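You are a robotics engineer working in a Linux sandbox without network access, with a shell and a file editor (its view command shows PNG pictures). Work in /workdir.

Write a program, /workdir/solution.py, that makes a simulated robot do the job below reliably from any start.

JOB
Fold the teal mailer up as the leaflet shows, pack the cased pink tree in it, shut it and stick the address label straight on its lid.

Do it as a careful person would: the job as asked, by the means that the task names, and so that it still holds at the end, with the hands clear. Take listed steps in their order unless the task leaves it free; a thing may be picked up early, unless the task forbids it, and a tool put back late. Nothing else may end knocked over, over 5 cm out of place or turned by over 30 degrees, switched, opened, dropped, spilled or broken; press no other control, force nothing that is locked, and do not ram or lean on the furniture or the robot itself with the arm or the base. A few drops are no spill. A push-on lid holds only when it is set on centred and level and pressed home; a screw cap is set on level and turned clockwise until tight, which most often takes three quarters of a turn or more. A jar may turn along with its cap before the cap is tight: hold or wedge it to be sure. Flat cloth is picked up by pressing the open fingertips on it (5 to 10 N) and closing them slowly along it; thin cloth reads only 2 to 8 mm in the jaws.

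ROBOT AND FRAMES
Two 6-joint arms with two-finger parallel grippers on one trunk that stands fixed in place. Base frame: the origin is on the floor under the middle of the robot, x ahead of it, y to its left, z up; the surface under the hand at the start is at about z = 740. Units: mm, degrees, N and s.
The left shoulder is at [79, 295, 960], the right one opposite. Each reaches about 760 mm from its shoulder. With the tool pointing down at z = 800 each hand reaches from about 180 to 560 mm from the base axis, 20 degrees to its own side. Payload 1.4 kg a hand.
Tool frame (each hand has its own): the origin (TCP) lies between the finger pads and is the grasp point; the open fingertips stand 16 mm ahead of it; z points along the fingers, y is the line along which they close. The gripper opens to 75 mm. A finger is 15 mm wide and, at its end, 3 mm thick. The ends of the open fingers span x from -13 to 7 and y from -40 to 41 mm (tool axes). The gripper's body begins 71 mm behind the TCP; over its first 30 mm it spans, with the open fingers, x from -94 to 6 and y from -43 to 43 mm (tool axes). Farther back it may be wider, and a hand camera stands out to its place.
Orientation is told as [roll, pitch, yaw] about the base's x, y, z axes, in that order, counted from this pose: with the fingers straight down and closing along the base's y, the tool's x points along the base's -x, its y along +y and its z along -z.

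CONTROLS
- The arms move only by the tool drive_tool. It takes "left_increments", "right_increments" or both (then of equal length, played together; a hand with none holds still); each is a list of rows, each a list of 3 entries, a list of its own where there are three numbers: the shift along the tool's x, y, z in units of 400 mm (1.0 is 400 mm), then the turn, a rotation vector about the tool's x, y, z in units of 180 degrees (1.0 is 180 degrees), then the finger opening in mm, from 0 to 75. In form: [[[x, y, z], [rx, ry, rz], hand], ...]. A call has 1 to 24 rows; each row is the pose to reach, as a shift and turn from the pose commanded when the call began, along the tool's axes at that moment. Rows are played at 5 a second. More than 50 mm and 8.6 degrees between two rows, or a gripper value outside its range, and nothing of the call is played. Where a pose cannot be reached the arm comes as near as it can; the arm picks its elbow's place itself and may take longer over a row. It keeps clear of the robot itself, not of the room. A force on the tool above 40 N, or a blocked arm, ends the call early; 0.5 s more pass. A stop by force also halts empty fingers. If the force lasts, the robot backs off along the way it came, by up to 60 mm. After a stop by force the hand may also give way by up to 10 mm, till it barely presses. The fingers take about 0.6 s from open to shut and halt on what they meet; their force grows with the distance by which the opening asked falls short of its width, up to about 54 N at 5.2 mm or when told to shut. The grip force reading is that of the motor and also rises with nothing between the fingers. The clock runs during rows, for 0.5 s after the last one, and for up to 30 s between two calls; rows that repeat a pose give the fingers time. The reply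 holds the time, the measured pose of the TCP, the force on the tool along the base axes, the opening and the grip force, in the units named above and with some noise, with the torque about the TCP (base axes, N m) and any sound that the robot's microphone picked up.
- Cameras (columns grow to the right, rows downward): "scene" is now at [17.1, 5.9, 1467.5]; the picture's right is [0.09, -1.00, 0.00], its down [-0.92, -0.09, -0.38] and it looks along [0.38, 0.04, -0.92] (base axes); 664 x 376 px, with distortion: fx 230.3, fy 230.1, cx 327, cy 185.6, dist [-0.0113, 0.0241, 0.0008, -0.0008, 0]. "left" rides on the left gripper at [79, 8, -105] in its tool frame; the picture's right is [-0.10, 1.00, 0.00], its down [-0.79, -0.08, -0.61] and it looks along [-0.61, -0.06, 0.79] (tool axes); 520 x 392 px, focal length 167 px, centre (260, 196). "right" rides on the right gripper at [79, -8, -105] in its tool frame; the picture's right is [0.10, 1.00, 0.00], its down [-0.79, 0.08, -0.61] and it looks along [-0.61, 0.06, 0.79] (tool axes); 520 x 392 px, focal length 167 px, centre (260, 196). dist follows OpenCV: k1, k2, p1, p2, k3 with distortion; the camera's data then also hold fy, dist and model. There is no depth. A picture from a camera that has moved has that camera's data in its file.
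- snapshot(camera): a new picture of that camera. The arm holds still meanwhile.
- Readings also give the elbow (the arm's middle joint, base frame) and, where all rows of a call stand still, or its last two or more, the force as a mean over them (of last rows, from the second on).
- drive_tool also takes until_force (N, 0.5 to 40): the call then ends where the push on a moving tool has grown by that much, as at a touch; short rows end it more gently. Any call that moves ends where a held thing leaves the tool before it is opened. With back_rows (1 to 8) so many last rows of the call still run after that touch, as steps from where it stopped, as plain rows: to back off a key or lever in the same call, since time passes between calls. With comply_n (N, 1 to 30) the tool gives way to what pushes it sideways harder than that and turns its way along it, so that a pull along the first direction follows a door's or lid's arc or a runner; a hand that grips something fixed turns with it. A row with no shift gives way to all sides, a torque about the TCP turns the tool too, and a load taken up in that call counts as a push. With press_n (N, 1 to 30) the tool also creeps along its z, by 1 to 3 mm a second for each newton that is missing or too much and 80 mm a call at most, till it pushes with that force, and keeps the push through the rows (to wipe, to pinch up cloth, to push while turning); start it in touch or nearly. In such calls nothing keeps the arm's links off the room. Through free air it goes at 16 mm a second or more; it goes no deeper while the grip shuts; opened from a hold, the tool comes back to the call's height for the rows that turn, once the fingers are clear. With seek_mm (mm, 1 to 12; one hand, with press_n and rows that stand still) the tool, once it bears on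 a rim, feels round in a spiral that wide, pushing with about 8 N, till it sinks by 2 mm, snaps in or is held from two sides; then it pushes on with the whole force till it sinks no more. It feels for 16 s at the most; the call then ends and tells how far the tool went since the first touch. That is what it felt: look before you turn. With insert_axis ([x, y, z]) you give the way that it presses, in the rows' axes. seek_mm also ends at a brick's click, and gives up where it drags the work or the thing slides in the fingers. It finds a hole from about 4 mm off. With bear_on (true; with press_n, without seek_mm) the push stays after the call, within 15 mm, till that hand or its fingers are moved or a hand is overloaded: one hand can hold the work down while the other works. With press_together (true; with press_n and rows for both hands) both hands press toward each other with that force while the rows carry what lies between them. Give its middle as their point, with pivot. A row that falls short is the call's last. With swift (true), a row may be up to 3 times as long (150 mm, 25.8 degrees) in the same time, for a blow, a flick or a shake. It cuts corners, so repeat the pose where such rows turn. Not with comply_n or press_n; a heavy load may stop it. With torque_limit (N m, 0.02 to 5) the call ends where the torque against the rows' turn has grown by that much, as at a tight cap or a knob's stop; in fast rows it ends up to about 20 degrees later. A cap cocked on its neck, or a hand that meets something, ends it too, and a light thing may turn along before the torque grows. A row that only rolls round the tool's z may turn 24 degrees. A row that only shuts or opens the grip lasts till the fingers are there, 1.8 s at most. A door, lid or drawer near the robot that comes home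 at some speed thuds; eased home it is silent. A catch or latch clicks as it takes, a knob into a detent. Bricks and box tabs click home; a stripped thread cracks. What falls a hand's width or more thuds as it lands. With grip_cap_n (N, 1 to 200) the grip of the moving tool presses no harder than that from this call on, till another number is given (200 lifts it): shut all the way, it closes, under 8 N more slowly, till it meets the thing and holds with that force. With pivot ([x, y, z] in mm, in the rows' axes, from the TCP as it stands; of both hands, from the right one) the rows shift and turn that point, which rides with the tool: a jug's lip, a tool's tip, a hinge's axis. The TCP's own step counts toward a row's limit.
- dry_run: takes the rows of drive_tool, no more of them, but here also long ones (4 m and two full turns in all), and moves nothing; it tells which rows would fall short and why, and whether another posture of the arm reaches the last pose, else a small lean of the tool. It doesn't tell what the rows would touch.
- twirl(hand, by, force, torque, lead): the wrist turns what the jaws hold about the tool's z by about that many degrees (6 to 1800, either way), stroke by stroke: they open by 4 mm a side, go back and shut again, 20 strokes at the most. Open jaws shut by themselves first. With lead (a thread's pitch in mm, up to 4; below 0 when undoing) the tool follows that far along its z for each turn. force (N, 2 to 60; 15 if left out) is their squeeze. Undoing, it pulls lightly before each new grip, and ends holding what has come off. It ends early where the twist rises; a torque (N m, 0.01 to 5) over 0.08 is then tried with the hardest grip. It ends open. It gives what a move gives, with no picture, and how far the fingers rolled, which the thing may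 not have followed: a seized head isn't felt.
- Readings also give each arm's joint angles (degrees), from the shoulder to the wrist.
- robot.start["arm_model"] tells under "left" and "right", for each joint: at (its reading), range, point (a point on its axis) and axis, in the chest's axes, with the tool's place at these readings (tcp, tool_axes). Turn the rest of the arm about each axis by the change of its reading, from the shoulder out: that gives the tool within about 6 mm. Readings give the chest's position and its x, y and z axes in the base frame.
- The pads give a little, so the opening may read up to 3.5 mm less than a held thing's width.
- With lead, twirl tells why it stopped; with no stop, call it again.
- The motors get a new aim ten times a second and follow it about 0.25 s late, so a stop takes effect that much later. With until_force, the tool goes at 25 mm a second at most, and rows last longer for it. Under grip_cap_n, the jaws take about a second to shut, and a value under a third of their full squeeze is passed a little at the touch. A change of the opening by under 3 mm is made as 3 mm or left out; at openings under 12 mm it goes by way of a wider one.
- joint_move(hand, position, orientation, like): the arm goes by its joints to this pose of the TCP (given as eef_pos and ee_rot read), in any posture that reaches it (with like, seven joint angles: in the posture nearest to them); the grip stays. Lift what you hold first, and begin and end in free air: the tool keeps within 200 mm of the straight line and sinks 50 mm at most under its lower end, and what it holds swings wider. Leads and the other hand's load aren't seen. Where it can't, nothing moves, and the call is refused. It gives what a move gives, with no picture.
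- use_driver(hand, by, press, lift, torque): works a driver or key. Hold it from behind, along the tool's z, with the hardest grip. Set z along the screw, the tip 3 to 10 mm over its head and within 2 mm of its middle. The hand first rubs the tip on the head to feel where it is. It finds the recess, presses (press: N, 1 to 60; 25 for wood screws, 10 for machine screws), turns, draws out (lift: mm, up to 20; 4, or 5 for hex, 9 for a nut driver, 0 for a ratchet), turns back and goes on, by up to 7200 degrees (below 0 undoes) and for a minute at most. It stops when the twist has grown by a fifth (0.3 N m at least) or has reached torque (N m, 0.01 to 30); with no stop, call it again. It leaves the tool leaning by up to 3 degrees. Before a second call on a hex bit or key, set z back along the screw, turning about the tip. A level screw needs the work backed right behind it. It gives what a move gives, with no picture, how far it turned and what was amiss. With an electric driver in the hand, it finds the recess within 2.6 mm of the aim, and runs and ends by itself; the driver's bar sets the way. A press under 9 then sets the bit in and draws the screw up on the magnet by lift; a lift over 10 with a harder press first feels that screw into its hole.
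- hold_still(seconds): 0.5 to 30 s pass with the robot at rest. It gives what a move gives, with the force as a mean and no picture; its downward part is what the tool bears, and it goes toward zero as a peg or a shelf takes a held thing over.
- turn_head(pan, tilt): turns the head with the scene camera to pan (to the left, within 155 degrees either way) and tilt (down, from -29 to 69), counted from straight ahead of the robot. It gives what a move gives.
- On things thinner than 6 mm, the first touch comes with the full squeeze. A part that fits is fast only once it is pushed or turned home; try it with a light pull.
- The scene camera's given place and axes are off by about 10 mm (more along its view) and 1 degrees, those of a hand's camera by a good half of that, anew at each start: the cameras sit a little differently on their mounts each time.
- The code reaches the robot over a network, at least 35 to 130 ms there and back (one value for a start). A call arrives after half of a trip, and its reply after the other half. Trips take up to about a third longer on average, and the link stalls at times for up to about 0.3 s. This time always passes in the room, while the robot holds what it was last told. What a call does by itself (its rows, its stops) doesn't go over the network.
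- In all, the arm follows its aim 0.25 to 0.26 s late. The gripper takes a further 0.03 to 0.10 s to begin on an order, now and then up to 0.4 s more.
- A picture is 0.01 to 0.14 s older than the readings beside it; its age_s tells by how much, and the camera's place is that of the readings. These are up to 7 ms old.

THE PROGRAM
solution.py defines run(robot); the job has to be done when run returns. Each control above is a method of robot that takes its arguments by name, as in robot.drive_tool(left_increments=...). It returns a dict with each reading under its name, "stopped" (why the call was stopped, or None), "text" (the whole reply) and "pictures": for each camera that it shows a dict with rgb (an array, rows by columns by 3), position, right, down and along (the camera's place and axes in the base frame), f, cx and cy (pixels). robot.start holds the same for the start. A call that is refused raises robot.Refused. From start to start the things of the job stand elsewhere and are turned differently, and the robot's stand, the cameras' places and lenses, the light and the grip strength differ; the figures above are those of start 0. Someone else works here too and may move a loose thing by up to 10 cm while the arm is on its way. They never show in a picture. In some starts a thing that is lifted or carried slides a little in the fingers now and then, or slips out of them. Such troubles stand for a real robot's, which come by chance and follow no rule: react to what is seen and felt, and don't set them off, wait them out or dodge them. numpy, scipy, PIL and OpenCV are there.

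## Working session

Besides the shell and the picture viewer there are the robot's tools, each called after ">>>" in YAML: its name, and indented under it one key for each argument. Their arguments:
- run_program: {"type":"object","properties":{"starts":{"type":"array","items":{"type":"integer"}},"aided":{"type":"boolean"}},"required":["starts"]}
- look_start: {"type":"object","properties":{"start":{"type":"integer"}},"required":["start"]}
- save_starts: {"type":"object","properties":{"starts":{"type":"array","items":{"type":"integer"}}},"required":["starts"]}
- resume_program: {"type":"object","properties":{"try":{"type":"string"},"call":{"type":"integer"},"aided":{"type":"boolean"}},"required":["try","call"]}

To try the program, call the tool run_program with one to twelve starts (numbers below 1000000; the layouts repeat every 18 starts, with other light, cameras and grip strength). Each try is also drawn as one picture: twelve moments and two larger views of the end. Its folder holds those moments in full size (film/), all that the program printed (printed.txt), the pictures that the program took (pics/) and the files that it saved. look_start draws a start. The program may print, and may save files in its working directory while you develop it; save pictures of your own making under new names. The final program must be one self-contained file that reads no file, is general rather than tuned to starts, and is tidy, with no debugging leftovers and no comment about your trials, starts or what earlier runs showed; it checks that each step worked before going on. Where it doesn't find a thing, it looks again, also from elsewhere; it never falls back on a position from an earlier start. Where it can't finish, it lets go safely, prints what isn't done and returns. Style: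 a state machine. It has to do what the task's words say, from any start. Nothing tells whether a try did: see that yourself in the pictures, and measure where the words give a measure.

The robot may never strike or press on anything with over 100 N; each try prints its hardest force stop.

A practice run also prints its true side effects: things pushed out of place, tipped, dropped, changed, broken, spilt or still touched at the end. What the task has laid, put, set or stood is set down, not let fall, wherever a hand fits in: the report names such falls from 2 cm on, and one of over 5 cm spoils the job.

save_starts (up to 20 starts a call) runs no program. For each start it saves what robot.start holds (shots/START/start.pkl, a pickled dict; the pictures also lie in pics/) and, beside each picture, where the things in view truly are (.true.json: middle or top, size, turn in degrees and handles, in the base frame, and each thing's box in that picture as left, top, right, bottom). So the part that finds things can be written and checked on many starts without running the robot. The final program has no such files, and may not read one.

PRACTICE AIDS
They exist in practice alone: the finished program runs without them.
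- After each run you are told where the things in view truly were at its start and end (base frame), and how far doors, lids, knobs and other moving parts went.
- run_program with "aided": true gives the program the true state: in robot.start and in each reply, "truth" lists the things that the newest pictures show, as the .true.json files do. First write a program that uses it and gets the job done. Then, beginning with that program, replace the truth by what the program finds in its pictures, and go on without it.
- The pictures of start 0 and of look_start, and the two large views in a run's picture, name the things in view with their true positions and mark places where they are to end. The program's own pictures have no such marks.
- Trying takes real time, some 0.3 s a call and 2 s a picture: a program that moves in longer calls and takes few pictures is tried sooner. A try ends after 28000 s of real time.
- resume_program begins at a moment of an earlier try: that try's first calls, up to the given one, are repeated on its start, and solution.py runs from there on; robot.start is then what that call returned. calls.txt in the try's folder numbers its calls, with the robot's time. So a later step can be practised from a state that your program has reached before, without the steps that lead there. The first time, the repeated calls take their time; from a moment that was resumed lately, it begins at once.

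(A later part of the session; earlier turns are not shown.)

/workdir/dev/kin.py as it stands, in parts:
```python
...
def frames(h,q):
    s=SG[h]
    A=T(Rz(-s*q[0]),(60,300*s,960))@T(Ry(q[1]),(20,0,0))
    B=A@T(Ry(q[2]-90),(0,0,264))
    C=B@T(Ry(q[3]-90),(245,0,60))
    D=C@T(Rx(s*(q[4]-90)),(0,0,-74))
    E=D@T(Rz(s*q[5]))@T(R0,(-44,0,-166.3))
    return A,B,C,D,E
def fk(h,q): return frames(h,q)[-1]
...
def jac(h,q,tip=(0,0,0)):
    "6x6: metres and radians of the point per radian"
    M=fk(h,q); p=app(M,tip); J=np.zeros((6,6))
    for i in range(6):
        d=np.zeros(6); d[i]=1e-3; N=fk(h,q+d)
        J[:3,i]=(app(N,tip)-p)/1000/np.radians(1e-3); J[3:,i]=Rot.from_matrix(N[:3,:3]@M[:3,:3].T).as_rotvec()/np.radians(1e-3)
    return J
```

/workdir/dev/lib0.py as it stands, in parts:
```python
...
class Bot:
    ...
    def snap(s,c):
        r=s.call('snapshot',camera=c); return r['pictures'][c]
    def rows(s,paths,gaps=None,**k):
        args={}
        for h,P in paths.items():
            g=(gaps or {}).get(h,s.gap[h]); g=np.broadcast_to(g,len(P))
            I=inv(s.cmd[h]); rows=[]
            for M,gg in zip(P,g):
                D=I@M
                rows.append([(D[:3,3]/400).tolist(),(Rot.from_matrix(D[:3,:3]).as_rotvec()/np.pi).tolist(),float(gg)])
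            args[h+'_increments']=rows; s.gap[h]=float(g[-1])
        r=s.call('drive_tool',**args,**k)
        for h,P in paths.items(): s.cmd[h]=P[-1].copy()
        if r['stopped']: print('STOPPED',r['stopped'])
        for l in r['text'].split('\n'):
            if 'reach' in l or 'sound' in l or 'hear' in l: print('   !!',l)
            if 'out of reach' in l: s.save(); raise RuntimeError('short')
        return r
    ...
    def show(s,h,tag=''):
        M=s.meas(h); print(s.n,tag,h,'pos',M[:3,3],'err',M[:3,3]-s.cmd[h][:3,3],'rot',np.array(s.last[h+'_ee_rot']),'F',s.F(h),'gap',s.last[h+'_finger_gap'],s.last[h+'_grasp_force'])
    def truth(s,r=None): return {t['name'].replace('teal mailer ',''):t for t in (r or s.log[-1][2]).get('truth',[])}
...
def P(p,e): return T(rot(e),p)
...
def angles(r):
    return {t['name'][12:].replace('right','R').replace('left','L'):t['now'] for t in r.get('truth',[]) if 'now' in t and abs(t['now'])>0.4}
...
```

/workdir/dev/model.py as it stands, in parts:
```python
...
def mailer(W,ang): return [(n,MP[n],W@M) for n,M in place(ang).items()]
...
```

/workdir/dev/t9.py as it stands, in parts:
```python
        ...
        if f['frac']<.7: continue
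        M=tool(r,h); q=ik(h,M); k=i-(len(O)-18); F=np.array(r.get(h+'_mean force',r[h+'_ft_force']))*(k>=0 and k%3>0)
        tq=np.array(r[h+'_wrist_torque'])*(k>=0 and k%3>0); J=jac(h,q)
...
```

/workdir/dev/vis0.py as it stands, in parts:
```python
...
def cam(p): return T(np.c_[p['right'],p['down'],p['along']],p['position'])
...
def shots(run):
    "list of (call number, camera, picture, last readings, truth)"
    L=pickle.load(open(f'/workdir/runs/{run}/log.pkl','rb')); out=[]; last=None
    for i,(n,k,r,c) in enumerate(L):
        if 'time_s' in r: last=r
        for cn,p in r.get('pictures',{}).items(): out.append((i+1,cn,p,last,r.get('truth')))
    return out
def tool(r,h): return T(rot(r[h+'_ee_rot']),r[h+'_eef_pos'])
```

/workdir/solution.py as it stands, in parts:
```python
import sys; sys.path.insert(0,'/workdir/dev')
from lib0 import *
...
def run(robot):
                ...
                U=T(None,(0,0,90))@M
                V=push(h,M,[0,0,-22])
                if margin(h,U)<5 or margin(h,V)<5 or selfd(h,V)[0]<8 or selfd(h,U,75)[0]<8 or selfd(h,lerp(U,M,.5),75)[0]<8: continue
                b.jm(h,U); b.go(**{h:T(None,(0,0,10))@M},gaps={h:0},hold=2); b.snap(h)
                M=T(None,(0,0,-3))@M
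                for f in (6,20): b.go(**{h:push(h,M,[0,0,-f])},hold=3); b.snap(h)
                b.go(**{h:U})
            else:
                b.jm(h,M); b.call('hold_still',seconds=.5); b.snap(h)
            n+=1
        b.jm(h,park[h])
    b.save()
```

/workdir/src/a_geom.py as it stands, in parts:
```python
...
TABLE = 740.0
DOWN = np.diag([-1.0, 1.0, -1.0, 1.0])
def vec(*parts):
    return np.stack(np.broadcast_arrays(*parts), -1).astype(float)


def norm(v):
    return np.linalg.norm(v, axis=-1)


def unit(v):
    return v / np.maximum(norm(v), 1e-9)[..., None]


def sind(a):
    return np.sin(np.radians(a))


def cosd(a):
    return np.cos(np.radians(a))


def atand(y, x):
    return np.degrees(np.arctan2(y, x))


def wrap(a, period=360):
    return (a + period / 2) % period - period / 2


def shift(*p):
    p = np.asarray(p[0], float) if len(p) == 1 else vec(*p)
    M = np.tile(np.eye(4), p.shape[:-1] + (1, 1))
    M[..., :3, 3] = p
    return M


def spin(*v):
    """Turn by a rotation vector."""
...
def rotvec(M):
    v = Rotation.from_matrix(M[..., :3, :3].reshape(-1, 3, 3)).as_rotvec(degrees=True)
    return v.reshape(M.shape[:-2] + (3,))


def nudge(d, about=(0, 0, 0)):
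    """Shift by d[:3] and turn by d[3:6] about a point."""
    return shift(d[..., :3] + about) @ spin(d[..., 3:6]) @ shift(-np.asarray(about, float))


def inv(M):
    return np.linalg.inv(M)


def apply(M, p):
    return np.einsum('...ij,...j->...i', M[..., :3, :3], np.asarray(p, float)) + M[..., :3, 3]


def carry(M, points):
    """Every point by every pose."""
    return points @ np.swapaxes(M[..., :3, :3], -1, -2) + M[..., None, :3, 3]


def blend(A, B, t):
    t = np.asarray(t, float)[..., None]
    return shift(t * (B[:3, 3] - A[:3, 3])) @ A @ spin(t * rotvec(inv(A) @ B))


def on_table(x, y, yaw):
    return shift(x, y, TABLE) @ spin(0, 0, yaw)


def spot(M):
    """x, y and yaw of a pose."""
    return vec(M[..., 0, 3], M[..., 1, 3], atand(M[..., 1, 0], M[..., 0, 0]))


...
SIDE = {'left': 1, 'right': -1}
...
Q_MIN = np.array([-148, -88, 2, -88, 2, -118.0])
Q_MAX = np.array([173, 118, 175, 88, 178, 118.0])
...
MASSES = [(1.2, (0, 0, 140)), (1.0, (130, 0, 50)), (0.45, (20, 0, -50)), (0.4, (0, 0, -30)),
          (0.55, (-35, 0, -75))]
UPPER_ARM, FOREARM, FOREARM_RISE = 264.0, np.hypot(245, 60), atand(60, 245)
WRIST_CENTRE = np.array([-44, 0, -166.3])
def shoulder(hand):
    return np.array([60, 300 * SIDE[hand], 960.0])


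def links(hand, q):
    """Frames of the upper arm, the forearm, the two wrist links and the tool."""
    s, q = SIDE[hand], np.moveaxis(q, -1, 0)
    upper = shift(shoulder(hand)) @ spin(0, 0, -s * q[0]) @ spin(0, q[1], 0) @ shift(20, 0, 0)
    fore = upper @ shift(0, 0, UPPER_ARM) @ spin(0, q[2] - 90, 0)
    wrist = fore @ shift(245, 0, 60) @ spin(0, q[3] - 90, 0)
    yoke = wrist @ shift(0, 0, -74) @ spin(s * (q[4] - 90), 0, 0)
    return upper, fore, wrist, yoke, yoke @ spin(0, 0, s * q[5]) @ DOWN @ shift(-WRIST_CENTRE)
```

```bash
cd /workdir/src
python3 - <<'E'
s=open('a_geom.py').read()
s=s.replace("spin(0, 0, -s * q[0]) @ spin(0, q[1], 0) @ shift(20, 0, 0)","spin(0, 0, -s * q[0]) @ shift(20, 0, 0) @ spin(0, q[1], 0)")
s+='''

def forward(hand, q):
    return links(hand, q)[-1]


def inverse(hand, M):
    """Joint angles for a tool pose; far outside their range where there are none."""
    w = apply(M, WRIST_CENTRE) - shoulder(hand)
    heading = atand(w[..., 1], w[..., 0])
    R = spin(0, 0, -heading) @ M @ DOWN
    pitch, twist = atand(R[..., 0, 2], R[..., 2, 2]), atand(R[..., 1, 0], R[..., 1, 1])
    roll = -np.degrees(np.arcsin(np.clip(R[..., 1, 2], -1, 1)))
    out, up = norm(w[..., :2]) - 20 + 74 * sind(pitch), w[..., 2] + 74 * cosd(pitch)
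    span = np.hypot(out, up)
    k = (UPPER_ARM ** 2 + span ** 2 - FOREARM ** 2) / (2 * UPPER_ARM * span)
    lift = atand(out, up) - np.degrees(np.arccos(np.clip(k, -1, 1)))
    droop = FOREARM_RISE - atand(up - UPPER_ARM * cosd(lift), out - UPPER_ARM * sind(lift))
    elbow = droop - lift + 90 - 500 * np.maximum(k - 1, 0)
    s = SIDE[hand]
    return vec(-s * heading, lift, elbow, pitch - droop + 90, 90 + s * roll, s * twist)


def joint_margin(q):
    """Degrees to the nearest joint limit; a stretched elbow counts as one."""
    stretch = (q[..., 2] - FOREARM_RISE - 12) / 2
    return np.minimum(np.minimum(q - Q_MIN, Q_MAX - q).min(-1), stretch)


def levers(hand, q, point, count=6):
    """Metres that a point moves per radian of each joint."""
    s = SIDE[hand]
    F = links(hand, q)
    axes = [np.array([0, 0, -s]), F[0][..., :3, 1], F[1][..., :3, 1], F[2][..., :3, 1],
            s * F[3][..., :3, 0], s * F[3][..., :3, 2]]
    origins = [shoulder(hand)] + [F[i][..., :3, 3] for i in (0, 1, 2, 3, 3)]
    return np.stack([np.cross(a, point - o) * (i < count) / 1000
                     for i, (a, o) in enumerate(zip(axes, origins))], -2)


def weight_torque(hand, q):
    return sum(9.81 * mass * levers(hand, q, apply(F, centre), i + 2)[..., 2]
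               for i, (F, (mass, centre)) in enumerate(zip(links(hand, q), MASSES)))


# Points of the tool: the middle of the shut fingertips and their two corners.
TIP, HEEL, TOE = np.array([-1, 0, 16.0]), np.array([5, 0, 16.0]), np.array([-7, 0, 16.0])


def posed(point, yaw=0, pitch=0, roll=0, at=TIP):
    """Tool pose with its point `at` on `point`. Unturned, the fingers point down and close along y
    with the camera toward -x; pitch leans the hand toward +x and roll toward -y."""
    return shift(point) @ spin(0, 0, yaw) @ spin(roll, 0, 0) @ spin(0, pitch, 0) @ DOWN @ shift(-at)


FINGER_BALLS = np.array([(x, y, z, r) for z, y, r, xs in (
    (13, 0, 3.5, (3, -5)), (5, 0, 4.5, (2, -7, -14)), (-6, 1, 6, (1, -10, -21)),
    (-19, 3, 8, (0, -14, -27)), (-34, 6, 10, (-2, -20, -37)), (-52, 11, 13, (-4, -24, -44, -64)))
    for x in xs], float)
BODY_BALLS = np.array(
    [(x, y, -74, 15) for x in (-6, -31, -56, -81) for y in (-31, -10, 10, 31)]
    + [(-82, 0, -93, 17)] + [(-44, 0, z, 33) for z in (-105, -135, -165)]
    + [(x, 0, -113, 13) for x in (0, 20, 40, 60)] + [(86, 0, -114, 25)], float)
ARM_BALLS = [np.array([(0, 0, z, 48) for z in (50, 100, 155, 210, 264)], float),
             np.array([(x, 0, 57, 42) for x in (10, 60, 110, 160, 205)], float),
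             np.array([(5, 0, -8, 48), (45, 0, -74, 35), (78, 0, -74, 35)], float)]
FINGERS = 2 * len(FINGER_BALLS)


def arm_balls(hand, q, gap):
    """Centres and radii of balls that cover an arm, the fingers first."""
    F = links(hand, q)
    parts = [(F[-1] @ shift(0, s * np.asarray(gap) / 2, 0), FINGER_BALLS * (1, s, 1, 1)) for s in (1, -1)]
    parts += [(F[-1], BODY_BALLS), *zip(F, ARM_BALLS)]
    return (np.concatenate([carry(M, balls[:, :3]) for M, balls in parts], -2),
            np.concatenate([balls[:, 3] for _, balls in parts]))
'''
open('a_geom.py','w').write(s)
E
cat > b_mailer.py <<'E'
import cv2
from a_geom import *

# ---------------------------------------------------------------------------
# The mailer. Its frame lies on the table under the middle of its bottom, x toward the lid.
# ---------------------------------------------------------------------------

CARD = 2.6


class Panel:
    """A flat piece of card that turns about a crease on its parent; angles count from flat."""

    def __init__(self, name, parent, pivot, axis, outline, holes=()):
        self.name, self.parent = name, parent
        self.pivot, self.axis = np.array([*pivot, CARD / 2]), np.array([*axis, 0.0])
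        self.rings = [np.array(ring, float) for ring in (outline, *holes)]
        hull = cv2.convexHull(self.rings[0].astype(np.float32))[:, 0].astype(float)
        step = unit(np.roll(hull, -1, 0) - hull)
        normal = np.c_[step[:, 1], -step[:, 0]]
        self.sides = np.c_[normal, 0 * hull[:, 0], -(normal * hull).sum(1)]
        self.planes = np.vstack([(0, 0, 1, -CARD), (0, 0, -1, 0), self.sides])
        self.corners = np.c_[hull, np.full(len(hull), CARD / 2)]


def cut_blank():
    def both(half):
        return half + [(x, -y) for x, y in half[::-1]]

    def arc(x, y, r, angles):
        return [(x + r * cosd(a), y + r * sind(a)) for a in angles]

    slots = [[(a * 18, b * 77.5), (a * 43, b * 77.5), (a * 43, b * 82.5), (a * 18, b * 82.5)]
             for a in (1, -1) for b in (1, -1)]
    notch, round_end = arc(-116.6, 0, 11, (15, 40, 65, 90)), arc(265.5, 54, 17, (90, 67, 45, 22, 0))
    panels = [
        Panel('bottom', None, (0, 0), (0, 0), both([(-59, 88), (59, 88)]), slots),
        Panel('front', 'bottom', (-59, 0), (0, 1), both(notch + [(-116.6, 84.7), (-59, 84.7)])),
        Panel('back', 'bottom', (59, 0), (0, -1), both([(59, 84.7), (117, 84.7)])),
        Panel('lid', 'back', (117, 0), (0, -1), both([(117, 76.5), (231.5, 76.5)])),
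        Panel('tuck', 'lid', (231.5, 0), (0, -1), both([(231.5, 71)] + round_end))]
    ear = [(61.9, 84.7), (61.9, 134), (65.5, 138.1), (98, 138.1), (107.8, 123), (111.8, 112), (114.5, 84.7)]
    wing = [(119, 76.5), (121.7, 87.5), (126.3, 95), (131.5, 100.8), (168, 124.9), (207.6, 124.7), (224.6, 76.5)]
    for side, s in SIDE.items():
        for name, parent, crease, outline in (
                ('front ear', 'front', 84.7, [(-x, y) for x, y in ear]),
                ('back ear', 'back', 84.7, ear),
                ('outer', 'bottom', 88.2, [(-59.2, 88), (-59.2, 145.5), (59.2, 145.5), (59.2, 88)]),
                ('top', f'{side} outer', 146.1, [(-55.3, 145.5), (-55.3, 152.5), (55.3, 152.5), (55.3, 145.5)]),
                ('inner', f'{side} top', 153, [(-55.3, 152.5), (-52.5, 208.5), (52.5, 208.5), (55.3, 152.5)]),
                ('wing', 'lid', 76.5, wing)):
            panels.append(Panel(f'{side} {name}', parent, (0, s * crease), (s, 0),
                                [(x, s * y) for x, y in outline]))
    return panels


PANELS = cut_blank()
INDEX = {panel.name: i for i, panel in enumerate(PANELS)}
RIDES_ON = np.eye(len(PANELS), dtype=bool)
for _i, _panel in enumerate(PANELS[1:], 1):
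    RIDES_ON[_i] |= RIDES_ON[INDEX[_panel.parent]]


def folded(folds):
    """Poses of all panels, each from its place in the flat blank, for these crease angles."""
    own = (shift([p.pivot for p in PANELS]) @ spin(np.array([p.axis for p in PANELS]) * folds[:, None])
           @ shift([-p.pivot for p in PANELS]))
    for i, panel in enumerate(PANELS[1:], 1):
        own[i] = own[INDEX[panel.parent]] @ own[i]
    return own


def card_distance(frames, points):
    """Distance from points to each panel, the panels first."""
    result = []
    for panel, M in zip(PANELS, inv(frames)):
        local = apply(M, points)
        beside = (local @ panel.sides[:, :3].T + panel.sides[:, 3]).max(-1)
        above = abs(local[..., 2] - CARD / 2) - CARD / 2
        result.append(np.hypot(np.maximum(beside, 0), np.maximum(above, 0)))
    return np.array(result)


def rim_samples(step=3.0):
    """Points along the rims of the panels, with their outward normals, panels and rings."""
    rows = []
    for i, panel in enumerate(PANELS):
        for r, ring in enumerate(panel.rings):
            ends = np.roll(ring, -1, 0)
            outward = np.sign((ring[:, 0] * ends[:, 1] - ring[:, 1] * ends[:, 0]).sum()) * (-1 if r else 1)
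            for a, b in zip(ring, ends):
                length, t = norm(b - a), unit(b - a)
                count = max(1, int((length - 2) / step))
                for d in (np.arange(count) + 0.5) / count * max(length - 2, 0) + min(1, length / 2):
                    rows.append((*(a + t * d), 0, outward * t[1], -outward * t[0], 0, i, r))
    rows = np.array(rows)
    return rows[:, :3], rows[:, 3:6], rows[:, 6].astype(int), rows[:, 7] > 0


RIM, RIM_NORMAL, RIM_PANEL, RIM_IN_SLOT = rim_samples()
E
cat > c_sight.py <<'E'
from scipy.optimize import least_squares
from b_mailer import *

# ---------------------------------------------------------------------------
# Pictures
# ---------------------------------------------------------------------------


class View:
    """A picture with its lens, the pose given for its camera, and its colours balanced."""

    def __init__(self, picture):
        self.given = shift(picture['position'])
        self.given[:3, :3] = np.c_[picture['right'], picture['down'], picture['along']]
        self.focal = np.array([picture['f'], picture.get('fy', picture['f'])])
        self.centre = np.array([picture['cx'], picture['cy']])
        self.lens = picture.get('dist', (0, 0, 0, 0, 0))
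        rgb = np.asarray(picture['rgb'], np.float32)
        self.size = np.array(rgb.shape[1::-1])
        top, spread = rgb.max(2), np.ptp(rgb, axis=2)
        grey = rgb[(spread < 0.3 * top) & (top > 70) & (top < 240)]
        if len(grey) > 2000:
            rgb = rgb / np.median(grey / grey.mean(1, keepdims=True), 0)
        self.rgb, self.light = rgb, rgb.mean(2)
        self.teal = rgb[..., 1:].mean(2) - rgb[..., 0]

    def project(self, camera, points):
        p = apply(inv(camera), points)
        x, y = np.moveaxis(p[..., :2] / np.maximum(p[..., 2:], 1e-3), -1, 0)
        k1, k2, p1, p2, k3 = self.lens
        r = np.minimum(x * x + y * y, 4)
        k = 1 + k1 * r + k2 * r * r + k3 * r ** 3
        return self.centre + self.focal * vec(x * k + 2 * p1 * x * y + p2 * (r + 2 * x * x),
                                              y * k + 2 * p2 * x * y + p1 * (r + 2 * y * y))

    def shows(self, pixels, border=3):
        return ((pixels > border) & (pixels < self.size - 1 - border)).all(-1)

    def across(self, camera, points, tangents, outward):
        """Pixels of points on a rim, and the rim's outward normals in the picture."""
        u = self.project(camera, points)
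        t = unit(self.project(camera, points + 0.1 * tangents) - u)
        n = vec(t[:, 1], -t[:, 0])
        scale = 10 * ((self.project(camera, points + 0.1 * outward) - u) * n).sum(1)
        return u, n * np.sign(scale)[:, None], np.maximum(abs(scale), 1e-3)


def sample(image, pixels):
    pixels = np.clip(pixels, -1e4, 1e4).astype(np.float32)
    return cv2.remap(image, pixels[..., 0], pixels[..., 1], cv2.INTER_LINEAR, borderMode=cv2.BORDER_REPLICATE)


def profiles(image, pixels, normals, offsets):
    """The image along each normal, smoothed along the rim."""
    line = pixels[:, None] + normals[:, None] * offsets[:, None]
    side = vec(-normals[:, 1], normals[:, 0])[:, None]
    return sum(sample(image, line + k * side) for k in (-1, 0, 1)) / 3


def fall(profile):
    """How much a profile of half-pixel steps drops at each of them."""
    drop = np.zeros_like(profile)
    drop[:, 2:-2] = (profile[:, :-4] + profile[:, 1:-3] - profile[:, 3:-1] - profile[:, 4:]) / 2
    return drop


def peak(values, best, offsets):
    rows, best = np.arange(len(best)), best.clip(1, len(offsets) - 2)
    a, b, c = (values[rows, best + k] for k in (-1, 0, 1))
    return offsets[best] + np.clip(0.25 * (a - c) / np.minimum(a - 2 * b + c, -1e-6), -0.5, 0.5)


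# ---------------------------------------------------------------------------
# Where a hand's camera sits, from the outline of its fingers
# ---------------------------------------------------------------------------

FINGER_BACK = np.array([(-53, 23), (-44, 19.5), (-32, 14.7), (-20, 9.7), (-10, 6), (-2, 4.8), (5, 3.6),
                        (12, 2.4), (16, 1.7)]).T
FINGER_SLOPE = np.array([(-32, -43.6), (-20, -35.5), (-10, -29.5), (0, -23), (8, -17.1), (14, -10.6)]).T


def finger_outline(gap):
    """Points on the fingers' outline as the camera sees it, with tangents and outward directions."""
    rows, half = [], 0.52 * gap
    for s in (1, -1):
        for z in np.arange(14, -50, -2.0):
            below, here, above = np.interp([z - 0.5, z, z + 0.5], *FINGER_BACK)
            rows.append([(6 + (16 - z) / 64, s * (half + here), z), (0, s * (below - above), -1), (0, s, 0)])
        rows += 6 * [[(6, s * (half + 0.85), 16), (0, 1, 0), (0, 0, 1)]]
        if gap > 60:
            rows += [[(np.interp(z, *FINGER_SLOPE), s * half, z), (-1, 0, -1), (-1, 0, 0)]
                     for z in np.arange(10, -30, -2.0)]
            rows += [[(x, s * (half + 23), -62), (1, 0, 0), (0, 0, -1)] for x in np.arange(4, -15, -2.0)]
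    return np.array(rows, float).transpose(1, 0, 2)


def fit_mount(nominal, shots):
    """The camera's true pose on the tool, and the share of the outline that agrees with it."""
    def attempt(d):
        for reach in (12, 8, 5, 3, 2, 2):
            offsets, found = np.arange(-reach - 2, reach + 2.1, 0.5), []
            for view, gap in shots:
                points, tangents, outward = finger_outline(gap)
                u, n, _ = view.across(nominal @ nudge(d), points, tangents, outward)
                rise = -fall(profiles(view.light, u, n, offsets))
                edge = u + n * peak(rise, rise.argmax(1), offsets)[:, None]
                found.append((view, points, edge, n, rise.max(1) > 20))

            def misses(d):
                return np.concatenate([np.where(seen, ((view.project(nominal @ nudge(d), p) - edge) * n).sum(1), 9)
                                       for view, p, edge, n, seen in found])

            d = least_squares(lambda d: np.r_[misses(d), d[3:] / 0.4], d, loss='cauchy',
                              f_scale=max(0.3, reach / 8), max_nfev=12).x
        return np.mean(abs(misses(d)) < 0.7), nominal @ nudge(d)

    share, mount = max((attempt(np.array([0, 0, z, 0, 0, 0.0])) for z in (-12, 0, 12)), key=lambda a: a[0])
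    return mount, share


# ---------------------------------------------------------------------------
# Fitting the mailer's rims to a picture
# ---------------------------------------------------------------------------

def ray_entry(planes, eye, rays):
    """Where rays enter a convex body, in ray lengths (inf for a miss), and by which plane."""
    slope = rays @ planes[:, :3].T
    t = -(planes[:, 3] + planes[:, :3] @ eye) / np.where(slope == 0, 1e-12, slope)
    inward, leave = np.where(slope < 0, t, -np.inf), np.where(slope >= 0, t, np.inf).min(1)
    enter = inward.max(1)
    return np.where((enter < leave) & (leave > 0), enter, np.inf), inward.argmax(1)


def first_card(frames, eye, points):
    """Along rays through points: distance (1 at the point), the panel met, and if by a face."""
    depth, which, face = np.full(len(points), np.inf), np.full(len(points), -1), np.zeros(len(points), bool)
    for i, (panel, M) in enumerate(zip(PANELS, frames)):
        t, plane = ray_entry(panel.planes, apply(inv(M), eye), (points - eye) @ M[:3, :3])
        nearer = t < depth
        depth[nearer], which[nearer], face[nearer] = t[nearer], i, plane[nearer] < 2
    return depth, which, face


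def behind_balls(eye, points, centres, radii):
    rays, offsets = unit(points - eye), centres - eye
    outside = norm(offsets) > radii + 8
    offsets, radii = offsets[outside], radii[outside]
    along = rays @ offsets.T
    return ((along > 0) & (along < norm(points - eye)[:, None] + radii)
            & (norm(offsets) ** 2 - along ** 2 < (radii + 2) ** 2)).any(1)


class Rims:
    """The rims of teal faces that a camera, posed in the mailer's frame, ought to show."""

    def __init__(self, view, camera, folds, balls):
        self.view, self.camera, self.frames = view, camera, folded(folds)
        eye = camera[:3, 3]
        height = (apply(inv(self.frames), eye)[:, 2] - CARD / 2)[RIM_PANEL]
        M = self.frames[RIM_PANEL]
        points = apply(M, RIM + vec(0, 0, CARD * (height > 0)))
        outward = np.einsum('nij,nj->ni', M[:, :3, :3], RIM_NORMAL)
        u, n, scale = view.across(camera, points, np.cross(M[:, :3, 2], outward), outward)
        k = np.flatnonzero(view.shows(u) & (apply(inv(camera), points)[:, 2] > 20) & (scale > 0.16)
                           & (abs(height) > 0.12 * norm(points - eye)))
        k = k[~behind_balls(eye, points[k], *balls)]
        step = outward[k] / scale[k, None]
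        _, inner, inner_face = first_card(self.frames, eye, points[k] - 2.2 * step)
        depth, _, outer_face = first_card(self.frames, eye, points[k] + 1.1 * step)
        k = k[(inner == RIM_PANEL[k]) & inner_face & (~outer_face | RIM_IN_SLOT[k]) & (depth > 0.97)]
        self.points, self.pixels, self.normals, self.panel = points[k], u[k], n[k], RIM_PANEL[k]

    def jacobian(self, about):
        """Pixels that each sample moves outward as the camera is nudged and the creases turn."""
        slope = vec(*[100 * ((self.view.project(self.camera, self.points + 0.01 * e) - self.pixels)
                             * self.normals).sum(1) for e in np.eye(3)])
        J = np.c_[-slope, -np.radians(np.cross(self.points - about, slope)), np.zeros((len(slope), len(PANELS)))]
        for i, (panel, M) in enumerate(zip(PANELS, self.frames)):
            moment = np.cross(self.points - apply(M, panel.pivot), slope)
            J[:, 6 + i] = np.radians(moment @ (M[:3, :3] @ panel.axis)) * RIDES_ON[self.panel, i]
        return J

    def search(self, reach):
        """Offsets to the nearest clear step from teal to something else, and where there is one."""
        offsets = np.arange(-np.ceil(reach.max()) - 4, np.ceil(reach.max()) + 4.1, 0.5)
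        teal, light = (profiles(image, self.pixels, self.normals, offsets)
                       for image in (self.view.teal, self.view.light))
        drop, inside = fall(teal), np.roll(teal, 4, 1)
        outside = np.minimum(np.roll(teal, -2, 1), np.roll(teal, -4, 1))
        step = ((drop >= np.roll(drop, 1, 1)) & (drop > np.roll(drop, -1, 1)) & (drop > 0.15 * inside)
                & (inside > np.maximum(0.4 * np.roll(light, 4, 1), 8)) & (outside < 0.62 * inside)
                & (abs(offsets) <= reach[:, None]))
        score = step * np.minimum(2 * drop / np.maximum(inside, 1), 1) * np.exp(-1.4 * (offsets / reach[:, None]) ** 2)
        return peak(drop, score.argmax(1), offsets), score.max(1) > 0


class Fit:
    """The change of the camera's pose and of the crease angles that best explains a picture."""

    def __init__(self, view, camera, folds, prior, about, hiders, rounds=9):
        self.change, self.spread, self.share = np.zeros(len(prior)), prior, 0.0
        self.rims, self.agrees = None, np.zeros(0, bool)
        change, doubt, known = np.zeros(len(prior)), prior, inv(prior)
        for _ in range(rounds):
            moved = nudge(change, about)
            rims = Rims(view, moved @ camera, folds + change[6:], hiders(moved))
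            if len(rims.panel) < 10:
                return
            J = rims.jacobian(about + change[:3])
            reach = np.clip(2.5 * np.sqrt(np.einsum('ni,ij,nj->n', J, doubt, J)), 2, 45)
            offset, found = rims.search(reach)
            step = np.zeros(len(prior))
            for narrow in (0.6, 0.36, 0.24, 0.15, 0.12, 0.12):
                width = np.maximum(reach * narrow, 0.6)
                weight = found / (1 + ((offset - J @ step) / width) ** 2) ** 2 / (4 * width ** 2)
                information = (J.T * weight) @ J + known
                step = np.linalg.solve(information, (J.T * weight) @ offset - known @ change)
            change = change + step
            doubt = 3 * inv(information) + 0.3 * doubt
        self.change, self.spread, self.rims = change, inv(information), rims
        self.agrees = found & (abs(offset - J @ step) < 1.2)
        self.share = self.agrees.mean()

    def support(self, name):
        """How many rim samples of a panel agree with the picture, and how many ought to."""
        own = self.rims.panel == INDEX[name] if self.rims else np.zeros(0, bool)
        return int(self.agrees[own].sum()), int(own.sum())


def top_view(view, camera, image, cells, height=TABLE):
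    """An image laid flat on a level plane, and where the picture covers it."""
    pixels = view.project(camera, vec(cells[..., 0], cells[..., 1], height))
    return sample(image, pixels), view.shows(pixels, 1)


def find_blank(view, camera, hidden):
    """Pose of the flat blank: its outline is tried at every place and turn on a top view."""
    cell = 5.0
    cells = vec(*np.meshgrid(np.arange(-150, 1000, cell), np.arange(-650, 650, cell), indexing='ij'))
    share, covered = top_view(view, camera, view.teal / np.maximum(view.light, 20), cells)
    unseen = ~covered | hidden(vec(cells[..., 0], cells[..., 1], TABLE).reshape(-1, 3)).reshape(covered.shape)
    evidence = np.where(unseen, 0, np.where(share > 0.4, 1, -1)).astype(np.float32)
    best = (-np.inf, None)
    for yaw in range(-180, 180, 2):
        stencil = np.zeros((131, 131), np.uint8)
        for panel in PANELS:
            corners = carry(spin(0, 0, yaw), panel.corners)[:, 1::-1] / cell + 65
            cv2.fillConvexPoly(stencil, np.rint(16 * corners).astype(np.int32), 1, shift=4)
        stencil = 2.0 * stencil - cv2.dilate(stencil, np.ones((7, 7), np.uint8))
        score = cv2.matchTemplate(evidence, stencil.astype(np.float32), cv2.TM_CCORR) / abs(stencil).sum()
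        i, j = np.unravel_index(score.argmax(), score.shape)
        best = max(best, (score[i, j], on_table(*cells[i + 65, j + 65], yaw)), key=lambda b: b[0])
    return best
E
cd ../dev; python3 - <<'E'
import sys; sys.path.insert(0,'../src')
import kin, numpy as np, pickle,time,json
from c_sight import *
np.set_printoptions(precision=2,suppress=True)
q=np.array([[13,20,80,60,100,30.],[-30,50,60,-20,50,-70.]])
for h in SIDE:
    M=forward(h,q); print(abs(M[1]-kin.fk(h,q[1])).max(),abs(inverse(h,M)-q).max(), abs(levers(h,q,apply(M,TIP))[1].T-kin.jac(h,q[1],TIP)[:3]).max(),weight_torque(h,q)[1])
from vis0 import shots,tool,cam
for run in ('024_start8','024_start10'):
  for h in SIDE:
    S=[s for s in shots(run) if s[1]==h][:3]; t=time.time()
    n=inv(tool(S[0][3],h))@cam(S[0][2])
    m,sh=fit_mount(n,[(View(p),r[h+'_finger_gap']) for _,_,p,r,_ in S]); D=inv(n)@m; print(D[:3,3],rotvec(D),sh,time.time()-t)
for i in range(18):
    d=pickle.load(open(f'../shots/{i}/start.pkl','rb')); v=View(d['pictures']['scene'])
    B=[arm_balls(h,np.delete(d[h+'_joint angles'],2),75) for h in SIDE]; B=[np.concatenate(b) for b in zip(*B)]
    t=time.time(); s,W=find_blank(v,v.given,lambda p:behind_balls(v.given[:3,3],p,*B)|(p[:,0]<185))
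    m=[t for t in json.load(open(f'../shots/{i}/pics/000_scene.true.json'))['things'] if t['name']=='teal mailer']
    print(i,round(s,2),spot(W),m and wrap(spot(W)-(*m[0]['centre'][:2],m[0]['yaw']+90)),round(time.time()-t,1))
E
```

```text
0.0 4.263256414560601e-14 5.76174333488666e-06 [  0.   -12.24  -6.22  -1.41  -0.    -0.05]
0.0 4.263256414560601e-14 5.76174333488666e-06 [  0.   -12.24  -6.22  -1.41  -0.    -0.05]
[ 5.21  2.58 -7.96] [0.1  0.5  0.34] 0.9375 0.4860994815826416
[ 2.08  1.14 13.56] [-0.02  0.53 -0.46] 0.9270833333333334 0.5211343765258789
[ 0.76  1.35 -1.39] [ 0.25  0.32 -0.07] 0.9548611111111112 0.505795955657959
[ 3.26  0.47 -2.15] [-0.64  0.08 -0.67] 0.9340277777777778 0.5141232013702393
0 0.84 [305. 115.  30.] [-1. 11.  1.] 0.7
1 0.75 [480.  20. -50.] [ 0. -1.  0.] 0.5
2 0.9 [445.  90. -58.] [ 6. -9. -1.] 0.5
3 0.72 [250.  45. -12.] [-20.  -9.   1.] 0.6
4 0.59 [390. 115. -48.] [3. 0. 1.] 0.6
5 0.94 [355.   0. -18.] [ 0. -7.  0.] 0.5
6 0.9 [450. -80.  -4.] [ 3. -3.  0.] 0.5
7 0.55 [ 460.  125. -104.] [ 10. -12.  -2.] 0.5
8 0.87 [390.  -5.  -4.] [-11. -19.   2.] 0.7
9 0.73 [295.  20.  18.] [-13.  22.  -1.] 0.5
10 0.87 [380. -45.  24.] [-7. -4.  1.] 0.5
11 0.79 [405. -35.   4.] [-15.  -1.   2.] 0.6
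12 0.68 [350. 140. -16.] [-12.   1.  -1.] 0.7
13 0.68 [335. -15.   8.] [10.  4. -1.] 0.6
14 0.85 [ 480.  -25. -172.] [ 1. -3.  1.] 0.5
15 0.71 [235.  85. -14.] [-6.  0.  0.] 0.6
16 0.88 [420.  -5. 124.] [-3. -1.  0.] 0.7
17 0.75 [ 370.    5. -152.] [-4. -7. -1.] 0.6
```

```bash
cd /workdir/src
cat > d_belief.py <<'E'
from c_sight import *

# ---------------------------------------------------------------------------
# What is believed about the arms, the cameras and the mailer: one Kalman filter
# ---------------------------------------------------------------------------

PLATE = np.array([(1, 0, 0, -165), (-1, 0, 0, -80), (0, 1, 0, -410), (0, -1, 0, -410), (0, 0, 1, -852),
                  (0, 0, -1, 785)], float)   # the plate that carries both arms


class Belief:
    JOINTS = {'left': slice(0, 6), 'right': slice(6, 12)}
    SEAT = {'left': slice(12, 18), 'right': slice(18, 24)}
    STAND, SCENE, BOX, FOLDS = slice(24, 30), slice(30, 36), slice(36, 42), slice(42, 42 + len(PANELS))

    def __init__(self):
        sigma = np.r_[2 * [1.5, 1.5, 1.5, 2, 2, 2], 2 * [1.5, 1.5, 1.5, 0.3, 0.3, 0.3], 5, 5, 5, 0.5, 0.7, 0.5,
                      10, 10, 14, 1, 1, 1, 20, 20, 0.1, 0.03, 0.03, 4, np.full(len(PANELS), 0.2)]
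        self.x, self.P = np.zeros(len(sigma)), np.diag(sigma ** 2)
        self.x[self.STAND][4] = -0.6
        self.anchor = on_table(0, 0, 0)

    def seat(self, hand, x):
        return nudge(x[..., self.STAND], (60, 0, 960)) @ nudge(x[..., self.SEAT[hand]], shoulder(hand))

    def links_at(self, hand, q, load, x=None):
        """The angles that the links truly have at the readings q."""
        x = self.x if x is None else x
        return q + x[..., self.JOINTS[hand]] - FLEX * (weight_torque(hand, q) + load)

    def tool(self, hand, q, load=0, x=None):
        x = self.x if x is None else x
        return self.seat(hand, x) @ forward(hand, self.links_at(hand, q, load, x))

    def joints(self, hand, M):
        """The readings at which the unloaded tool truly has the pose M."""
        q = inverse(hand, inv(self.seat(hand, self.x)) @ M) - self.x[self.JOINTS[hand]]
        return q + FLEX * weight_torque(hand, q)

    def balls(self, hand, q, gap, load=0):
        centres, radii = arm_balls(hand, self.links_at(hand, q, load), gap)
        return apply(self.seat(hand, self.x), centres), radii

    def scene(self, given, x=None):
        return given @ nudge((self.x if x is None else x)[..., self.SCENE])

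    def box_at(self, x):
        return self.anchor @ nudge(x[..., self.BOX])

    @property
    def box(self):
        return self.box_at(self.x)

    @property
    def folds(self):
        return self.x[self.FOLDS]

    def fold(self, name):
        return self.folds[INDEX[name]]

    def reset(self, index, value, sigma):
        self.x[index], self.P[index, :], self.P[:, index] = value, 0, 0
        self.P[index, index] = np.square(sigma)

    def expect_fold(self, name, angle, sigma):
        self.reset(self.FOLDS.start + INDEX[name], angle, sigma)

    def expect_box(self, pose=None, slide=0.0, turn=0.0, tilt=0.05):
        """The mailer may have moved on the table, to about this pose."""
        self.anchor = on_table(*spot(self.box if pose is None else pose))
        index = self.BOX.start + np.arange(6)
        self.x[index] = 0
        self.P[index, index] += np.square([slide, slide, 0, 0, 0, turn])
        self.reset(index[2:5], 0, [0.1 + tilt, tilt, tilt])

    def fit(self, view, camera_at, balls, riding, noise):
        """Fit the mailer to a picture. camera_at(x) is the camera's pose for states x;
        balls hide things, and those marked riding move with the camera."""
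        states = self.x + 1e-3 * np.vstack([0 * self.x, np.eye(len(self.x))])
        cameras = inv(self.box_at(states)) @ camera_at(states)
        about = apply(cameras[0], (0, 0, 120))
        moves = cameras[1:] @ inv(cameras[0])
        H = np.c_[1e3 * (apply(moves, about) - about), 1e3 * rotvec(moves), np.eye(len(self.x))[:, self.FOLDS]].T
        prior = H @ self.P @ H.T + np.diag(np.r_[noise, np.full(len(PANELS), 0.2)] ** 2)
        centres = apply(inv(self.box), balls[0])

        def hiders(moved):
            return np.where(riding[:, None], apply(moved, centres), centres), balls[1]

        fit = Fit(view, cameras[0], self.folds, prior, about, hiders)
        fit.gain, fit.prior = self.P @ H.T @ inv(prior), prior
        return fit

    def accept(self, fit):
        self.x = self.x + fit.gain @ fit.change
        self.P = self.P - fit.gain @ (fit.prior - fit.spread) @ fit.gain.T
E
cat > e_body.py <<'E'
from d_belief import *

# ---------------------------------------------------------------------------
# Moving the arms to true poses, and looking
# ---------------------------------------------------------------------------


class Trouble(Exception):
    """A step has not gone as it should."""


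class Stroke:
    """Poses for a tool to pass, with its opening and the force that it exerts at each."""

    def __init__(self, poses, gap=None, force=(0, 0, 0)):
        self.poses = np.reshape(poses, (-1, 4, 4))
        self.gaps = None if gap is None else np.broadcast_to(gap, len(self.poses))
        self.forces = np.broadcast_to(force, (len(self.poses), 3))


class Arm:
    def __init__(self, hand, start):
        self.hand, self.gap = hand, 75.0
        self.read(start)
        self.adopt()
        self.given_mount = inv(self.measured) @ View(start['pictures'][hand]).given
        self.mount = self.given_mount

    def read(self, reply):
        R = Rotation.from_euler('xyz', reply[f'{self.hand}_ee_rot'], degrees=True)
        self.measured = shift(reply[f'{self.hand}_eef_pos']) @ spin(R.as_rotvec(degrees=True)) @ DOWN
        self.q = inverse(self.hand, self.measured)
        self.opening = reply[f'{self.hand}_finger_gap']

    def adopt(self):
        """Take the measured pose as the commanded one."""
        self.command, self.goal = self.measured, self.q
        self.force, self.lead = np.zeros(3), np.zeros(6)

    @property
    def load(self):
        """Torques of the motors beyond the arm's weight."""
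        return STIFFNESS * np.radians(inverse(self.hand, self.command) - self.q)

    def lead_rows(self, goals):
        """How far each joint's command has to be ahead of it, against friction."""
        leads = []
        for step in np.diff(np.vstack([self.goal, goals]), axis=0):
            moving = abs(step) > 0.02
            self.lead = np.where(moving, np.clip(self.lead + 2 * step, -FRICTION, FRICTION), self.lead)
            leads.append(self.lead)
        return np.array(leads)


def row_count(A, B, pace, turn):
    return int(np.ceil(max(norm(B[:3, 3] - A[:3, 3]) / pace, norm(rotvec(inv(A) @ B)) / turn, 1e-6)))


class Body:
    """The robot together with what is believed about it and the mailer."""

    def __init__(self, robot):
        self.robot, self.belief, self.room = robot, Belief(), None
        self.arms = {hand: Arm(hand, robot.start) for hand in SIDE}
        self.random = np.random.default_rng(0)

    def call(self, control, **arguments):
        try:
            reply = getattr(self.robot, control)(**arguments)
        except self.robot.Refused as refusal:
            raise Trouble(f'{control} was refused: {refusal}')
        if 'time_s' in reply:
            for arm in self.arms.values():
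                arm.read(reply)
        return reply

    def tool(self, hand):
        arm = self.arms[hand]
        return self.belief.tool(hand, arm.q, arm.load)

    def aim(self, hand):
        return self.belief.tool(hand, self.arms[hand].goal)

    def balls(self, hand):
        arm = self.arms[hand]
        return self.belief.balls(hand, arm.q, max(arm.opening, 0), arm.load)

    def wait(self, seconds):
        for part in np.diff(np.linspace(0, seconds, int(np.ceil(seconds / 30)) + 1)):
            self.call('hold_still', seconds=float(part))

    def play(self, tracks, rest=0, **options):
        """Play rows of (joint goals, openings, forces) for one hand or both; returns the replies' text."""
        commands, gaps = {}, {}
        for hand, (goals, openings, forces) in tracks.items():
            arm = self.arms[hand]
            torques = (levers(hand, goals, apply(forward(hand, goals), TIP)) @ forces[..., None])[..., 0]
            q = goals + arm.lead_rows(goals) + torques * (FLEX + np.degrees(1 / STIFFNESS))
            commands[hand] = np.concatenate([[arm.command], forward(hand, np.clip(q, Q_MIN + 1, Q_MAX - 1))])
            gaps[hand] = np.clip(openings, 0, 75)
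            arm.goal, arm.gap, arm.force = goals[-1], gaps[hand][-1], forces[-1]
        rows = []
        for i in range(len(goals)):
            count = max(row_count(C[i], C[i + 1], 48, 8.4) for C in commands.values())
            rows += [{hand: (blend(C[i], C[i + 1], (k + 1) / count), gaps[hand][i]) for hand, C in commands.items()}
                     for k in range(count)]
        rows += rest * rows[-1:]
        text = ''
        for first in range(0, len(rows), 24):
            chunk = rows[first:first + 24]
            for hand in tracks:
                steps = inv(self.arms[hand].command) @ np.array([row[hand][0] for row in chunk])
                options[f'{hand}_increments'] = [
                    [(step[:3, 3] / 400).tolist(), (rotvec(step) / 180).tolist(), float(row[hand][1])]
                    for step, row in zip(steps, chunk)]
            reply = self.call('drive_tool', **options)
            text += reply['text']
            if reply['stopped'] or 'out of reach' in reply['text']:
                for hand in tracks:
                    self.arms[hand].adopt()
                raise Trouble(f'a move ended early: {reply["stopped"] or "out of reach"}')
            for hand in tracks:
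                self.arms[hand].command = chunk[-1][hand][0]
        return text

    def move(self, strokes, pace=20, turn=5, rest=0, **options):
        """Move the tools along straight lines through the poses of their strokes."""
        keys = {}
        for hand, stroke in strokes.items():
            arm = self.arms[hand]
            gaps = np.full(len(stroke.poses), arm.gap) if stroke.gaps is None else stroke.gaps
            keys[hand] = (np.concatenate([[self.aim(hand)], stroke.poses]), np.r_[arm.gap, gaps],
                          np.vstack([arm.force, stroke.forces]))
        parts = {hand: [] for hand in keys}
        for i in range(len(stroke.poses)):
            count = max(max(row_count(poses[i], poses[i + 1], pace, turn), int(norm(forces[i + 1] - forces[i]) / 5))
                        for poses, _, forces in keys.values())
            t = np.arange(1, count + 1) / count
            for hand, (poses, gaps, forces) in keys.items():
                goals = self.belief.joints(hand, blend(poses[i], poses[i + 1], t))
                if joint_margin(goals).min() < 0:
                    raise Trouble(f'the {hand} hand cannot follow its path')
                parts[hand].append((goals, gaps[i] + t * (gaps[i + 1] - gaps[i]),
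                                    forces[i] + t[:, None] * (forces[i + 1] - forces[i])))
        return self.play({hand: [np.concatenate(p) for p in zip(*parts[hand])] for hand in parts}, rest, **options)

    def go(self, hand, poses, gap=None, force=(0, 0, 0), **options):
        return self.move({hand: Stroke(poses, gap, force)}, **options)

    def grip(self, hand, gap, rest=3, **options):
        arm = self.arms[hand]
        return self.play({hand: (arm.goal[None], np.array([gap]), arm.force[None])}, rest, **options)

    def settle(self, hand, pose=None, within=0.8):
        """In free air, trim the command until the fingertips are where they should be."""
        arm = self.arms[hand]
        if pose is not None:
            self.go(hand, pose, rest=1)
        for _ in range(4):
            if norm(apply(arm.measured, TIP) - apply(forward(hand, arm.goal), TIP)) < within:
                return
            miss = arm.goal - arm.q
            arm.lead = np.clip(arm.lead + miss + 0.5 * FRICTION * np.sign(miss) * (abs(miss) > 0.08), -1.2, 1.2)
            self.grip(hand, arm.gap, rest=1)

    def clearance(self, hand, q, gap):
        """Distances of an arm at the readings q from the mailer, the room, the plate and the other arm."""
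        centres, radii = self.belief.balls(hand, q, gap)
        card = card_distance(self.belief.box @ folded(self.belief.folds), centres).min(0)
        others, other_radii = self.balls(OTHER[hand])
        other = (norm(centres[..., None, :] - others) - other_radii).min(-1)
        room = self.room.distance(centres) if self.room else centres[..., 2] - TABLE
        plate = (centres @ PLATE[:, :3].T + PLATE[:, 3]).max(-1)
        return (np.stack([card, room, plate, other - 10], -2) - radii).min(-1)

    def travel(self, hand, pose, gap=None):
        """Take a hand through free air to a pose, by way of other poses where the direct way is too close."""
        arm = self.arms[hand]
        gap = arm.gap if gap is None else gap
        start, end = arm.goal, self.belief.joints(hand, pose)
        if joint_margin(end) < 0:
            raise Trouble(f'the {hand} hand cannot reach its place')
        if gap < arm.gap - 3:
            self.grip(hand, gap, rest=2)
        ends = np.minimum(self.clearance(hand, np.array([start, end]), arm.gap), 25)

        def line(corners):
            rows = [np.linspace(a, b, int(abs(b - a).max() / 2) + 2)[1:] for a, b in zip(corners, corners[1:])]
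            return np.vstack(rows)

        def lack(q):
            tips = apply(forward(hand, np.vstack([start, q])), TIP)
            way = np.cumsum(norm(np.diff(tips, axis=0)))[:, None]
            needed = np.minimum(np.minimum(ends[0] + way / 8, ends[1] + (way[-1] - way) / 8) - 3, 22)
            return max((needed - self.clearance(hand, q, arm.gap)).max(), -joint_margin(q).min())

        def lifted(M, height, lean):
            return self.belief.joints(hand, shift(0, 0, (1 - lean) * height) @ M @ shift(0, 0, -lean * height))

        ways = [[]] + [[lifted(self.aim(hand), height, lean), lifted(pose, height, lean)]
                       for height in (40, 90, 150, 220) for lean in (0, 0.5, 1)]
        best = (np.inf, None)
        for attempt in range(250):
            way = ways[attempt] if attempt < len(ways) else [
                lifted(shift(self.random.normal(0, 30, 3)) @ M, *self.random.uniform((20, 0), (200, 1)))
                for M in (self.aim(hand), pose)]
            if attempt >= len(ways) and attempt % 2:
                way.insert(1, np.mean(way, 0) + self.random.normal((0, -10, -10, 0, 0, 0), 18))
            q = line([start, *way, end])
            best = min(best, (lack(q), q), key=lambda b: b[0])
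            if best[0] <= 0:
                break
        if best[0] > 12:
            raise Trouble(f'no free way for the {hand} hand')
        q = best[1]
        tools = forward(hand, np.vstack([start, q]))
        effort = np.cumsum(np.maximum(norm(np.diff(tools[:, :3, 3], axis=0)) / 36,
                                      norm(rotvec(inv(tools[:-1]) @ tools[1:])) / 8))
        marks = np.linspace(0, effort[-1], int(effort[-1]) + 2)[1:]
        q = vec(*[np.interp(marks, np.r_[0, effort], column) for column in np.vstack([start, q]).T])
        self.play({hand: (q, np.full(len(q), arm.gap), np.zeros((len(q), 3)))}, rest=1)
        if gap != arm.gap:
            self.grip(hand, gap, rest=2)

    def snapshot(self, camera):
        return View(self.call('snapshot', camera=camera)['pictures'][camera])

    def camera(self, name, view, x=None):
        """The true pose of the camera that took a picture just now."""
        if name == 'scene':
            return self.belief.scene(view.given, x)
        arm = self.arms[name]
        return self.belief.tool(name, inverse(name, view.given @ inv(arm.given_mount)), arm.load, x) @ arm.mount

    def fit(self, name, view):
        parts = [self.balls(hand) for hand in SIDE]
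        riding = np.concatenate([np.full(len(radii), hand == name) for hand, (_, radii) in zip(SIDE, parts)])
        noise = np.repeat((0.3, 0.03) if name == 'scene' else (0.7, 0.15), 3)
        return self.belief.fit(view, lambda x: self.camera(name, view, x),
                               [np.concatenate(p) for p in zip(*parts)], riding, noise)

    def look(self, name):
        """Take a picture and learn from it if the mailer fits it."""
        view = self.snapshot(name)
        fit = self.fit(name, view)
        fit.good = fit.share > 0.5 and fit.agrees.sum() > 30
        if fit.good:
            self.belief.accept(fit)
        return fit
E
cat > ../dev/h.py <<'E'
"development harness: logging, checkpoints, truth"
import sys,pickle,os,time,glob,copy; sys.path[:0]=['/workdir/src','/workdir/dev']
from e_body import *
import e_body
np.set_printoptions(precision=1,suppress=True,linewidth=220)
class Logged:
    def __init__(s,robot,n=0): s.r=robot; s.n=n; s.start=robot.start; s.Refused=robot.Refused; s.truth={}; s.last=robot.start; s.note(robot.start); s.t0=time.time(); s.fresh=[]
    def note(s,r):
        s.fresh=[t['name'] for t in r.get('truth',[])]
        for t in r.get('truth',[]): s.truth[t['name']]=t
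    def __getattr__(s,k):
        f=getattr(s.r,k)
        def g(**a):
            s.n+=1; r=f(**a); s.note(r)
            if 'time_s' in r: s.last=r
            for l in r['text'].split('\n'):
                if any(w in l for w in('reach','sound','heard','click','thud')): print('  !!',s.n,l[:200])
            if r.get('stopped'): print('  STOP',s.n,r['stopped'])
            return r
        return g
def short(n): return n.replace('teal mailer ','').replace('left ','L').replace('right ','R').replace(' wall','').replace('wall ','').replace(' flap','').replace('lid wing','wing').replace('front ear','fear').replace('back ear','bear')
def tr(b,tag=''):
    R=b.robot; T=R.truth; B=b.belief
    est={short(p.name):a for p,a in zip(PANELS,B.folds)}
    s=' '.join(f"{short(n)} {t['now']:.0f}/{est[short(n)]:.0f}" for n,t in T.items() if 'now' in t and short(n) in est and n in R.fresh and max(abs(t['now']),abs(est[short(n)]))>1.5)
    m=T.get('teal mailer') if 'teal mailer' in R.fresh else None
    print(R.n,tag,'|',s,'|',(f"box {m['centre']} {wrap(m['yaw']+90):.0f} tilt {m['tilt']}" if m else ''),'est',spot(B.box))
def tip(b,h,tag='',at=TIP):
    M=inv(b.belief.box)@b.tool(h); A=inv(b.belief.box)@b.aim(h); r=b.robot.last
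    print(b.robot.n,tag,h[0],'tip',apply(M,at),'err',apply(M,at)-apply(A,at),'F',np.array(r.get(h+'_mean force',r[h+'_ft_force'])),'gap',r[h+'_finger_gap'],r[h+'_grasp_force'])
def draw(view,fit,z=1):
    im=cv2.resize(view.rgb[...,::-1].clip(0,255).astype(np.uint8),None,fx=z,fy=z,interpolation=cv2.INTER_CUBIC)
    if fit.rims:
        for u,g in zip(fit.rims.pixels,fit.agrees): cv2.circle(im,tuple(int(v) for v in (u+.5)*z),1 if z>1 else 0,(0,255,255) if g else (0,0,255),-1)
    return im
_fit=Body.fit
def fit(s,name,view):
    R=s.robot
    if isinstance(R,Logged):
        s.robot=None; pickle.dump((s,name,view,R.truth,R.fresh),open(f'fit{R.n:03d}.pkl','wb')); s.robot=R
    f=_fit(s,name,view)
    if isinstance(R,Logged):
        cv2.imwrite(f'fit{R.n:03d}_{name}.jpg',draw(view,f,2))
        if VERB[0] or f.share<.6: print('   fit',R.n,name,f'{f.share:.2f}',f.agrees.sum(),f.change[:6])
    return f
VERB=[1]
Body.fit=fit
def mark(b,tag=''):
    R=b.robot; b.robot=None; pickle.dump(b,open(f'ck{R.n}.pkl','wb')); b.robot=R; print('## mark',R.n,tag,f"t={R.last.get('time_s',0):.0f} real={time.time()-R.t0:.0f}")
def load(robot,run,n):
    b=pickle.load(open(glob.glob(f'/workdir/runs/{run}*/ck{n}.pkl')[0],'rb')); b.robot=Logged(robot,n); return b
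E
cat > ../dev/x1.py <<'E'
from h import *
def park(h): return posed((260,400*SIDE[h],1010))
def begin(robot):
    b=Body(Logged(robot))
    for h,s in SIDE.items():
        b.travel(h,posed((420,250*s,1020),pitch=-45)); shots=[]
        for g in (0,40,75):
            b.grip(h,g); shots.append((b.snapshot(h),b.arms[h].opening))
        b.arms[h].mount,sh=fit_mount(b.arms[h].given_mount,shots); print(sh,(inv(b.arms[h].given_mount)@b.arms[h].mount)[:3,3])
        b.travel(h,park(h))
    v=b.snapshot('scene'); sc,W=find_blank(v,v.given,lambda p:p[:,0]<185); b.belief.expect_box(W)
    f=b.fit('scene',v); b.belief.accept(f); tr(b,'scene')
    c=apply(b.belief.box,(30,0,0))
    for h,s in SIDE.items():
        for x,y,z,yaw,pitch,roll in ((20,60,150,-20,-10,0),(-20,60,110,-80,-15,20),(0,30,100,-80,-15,-25),(20,40,90,30,-10,-20),(30,0,80,-20,-30,25),(-40,90,90,-120,0,0)):
            M=posed(c+(x,s*y,z),s*yaw,pitch,s*roll)
            if joint_margin(b.belief.joints(h,M))<5: print('skip'); continue
            b.travel(h,M); b.look(h); tip(b,h)
        b.travel(h,park(h)); tr(b)
    mark(b,'calibrated'); return b
def run(robot):
    b=begin(robot)
E
echo "import sys; sys.path.insert(0,'/workdir/dev')
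from x1 import run" > ../solution.py
```

```text
(no output)
```

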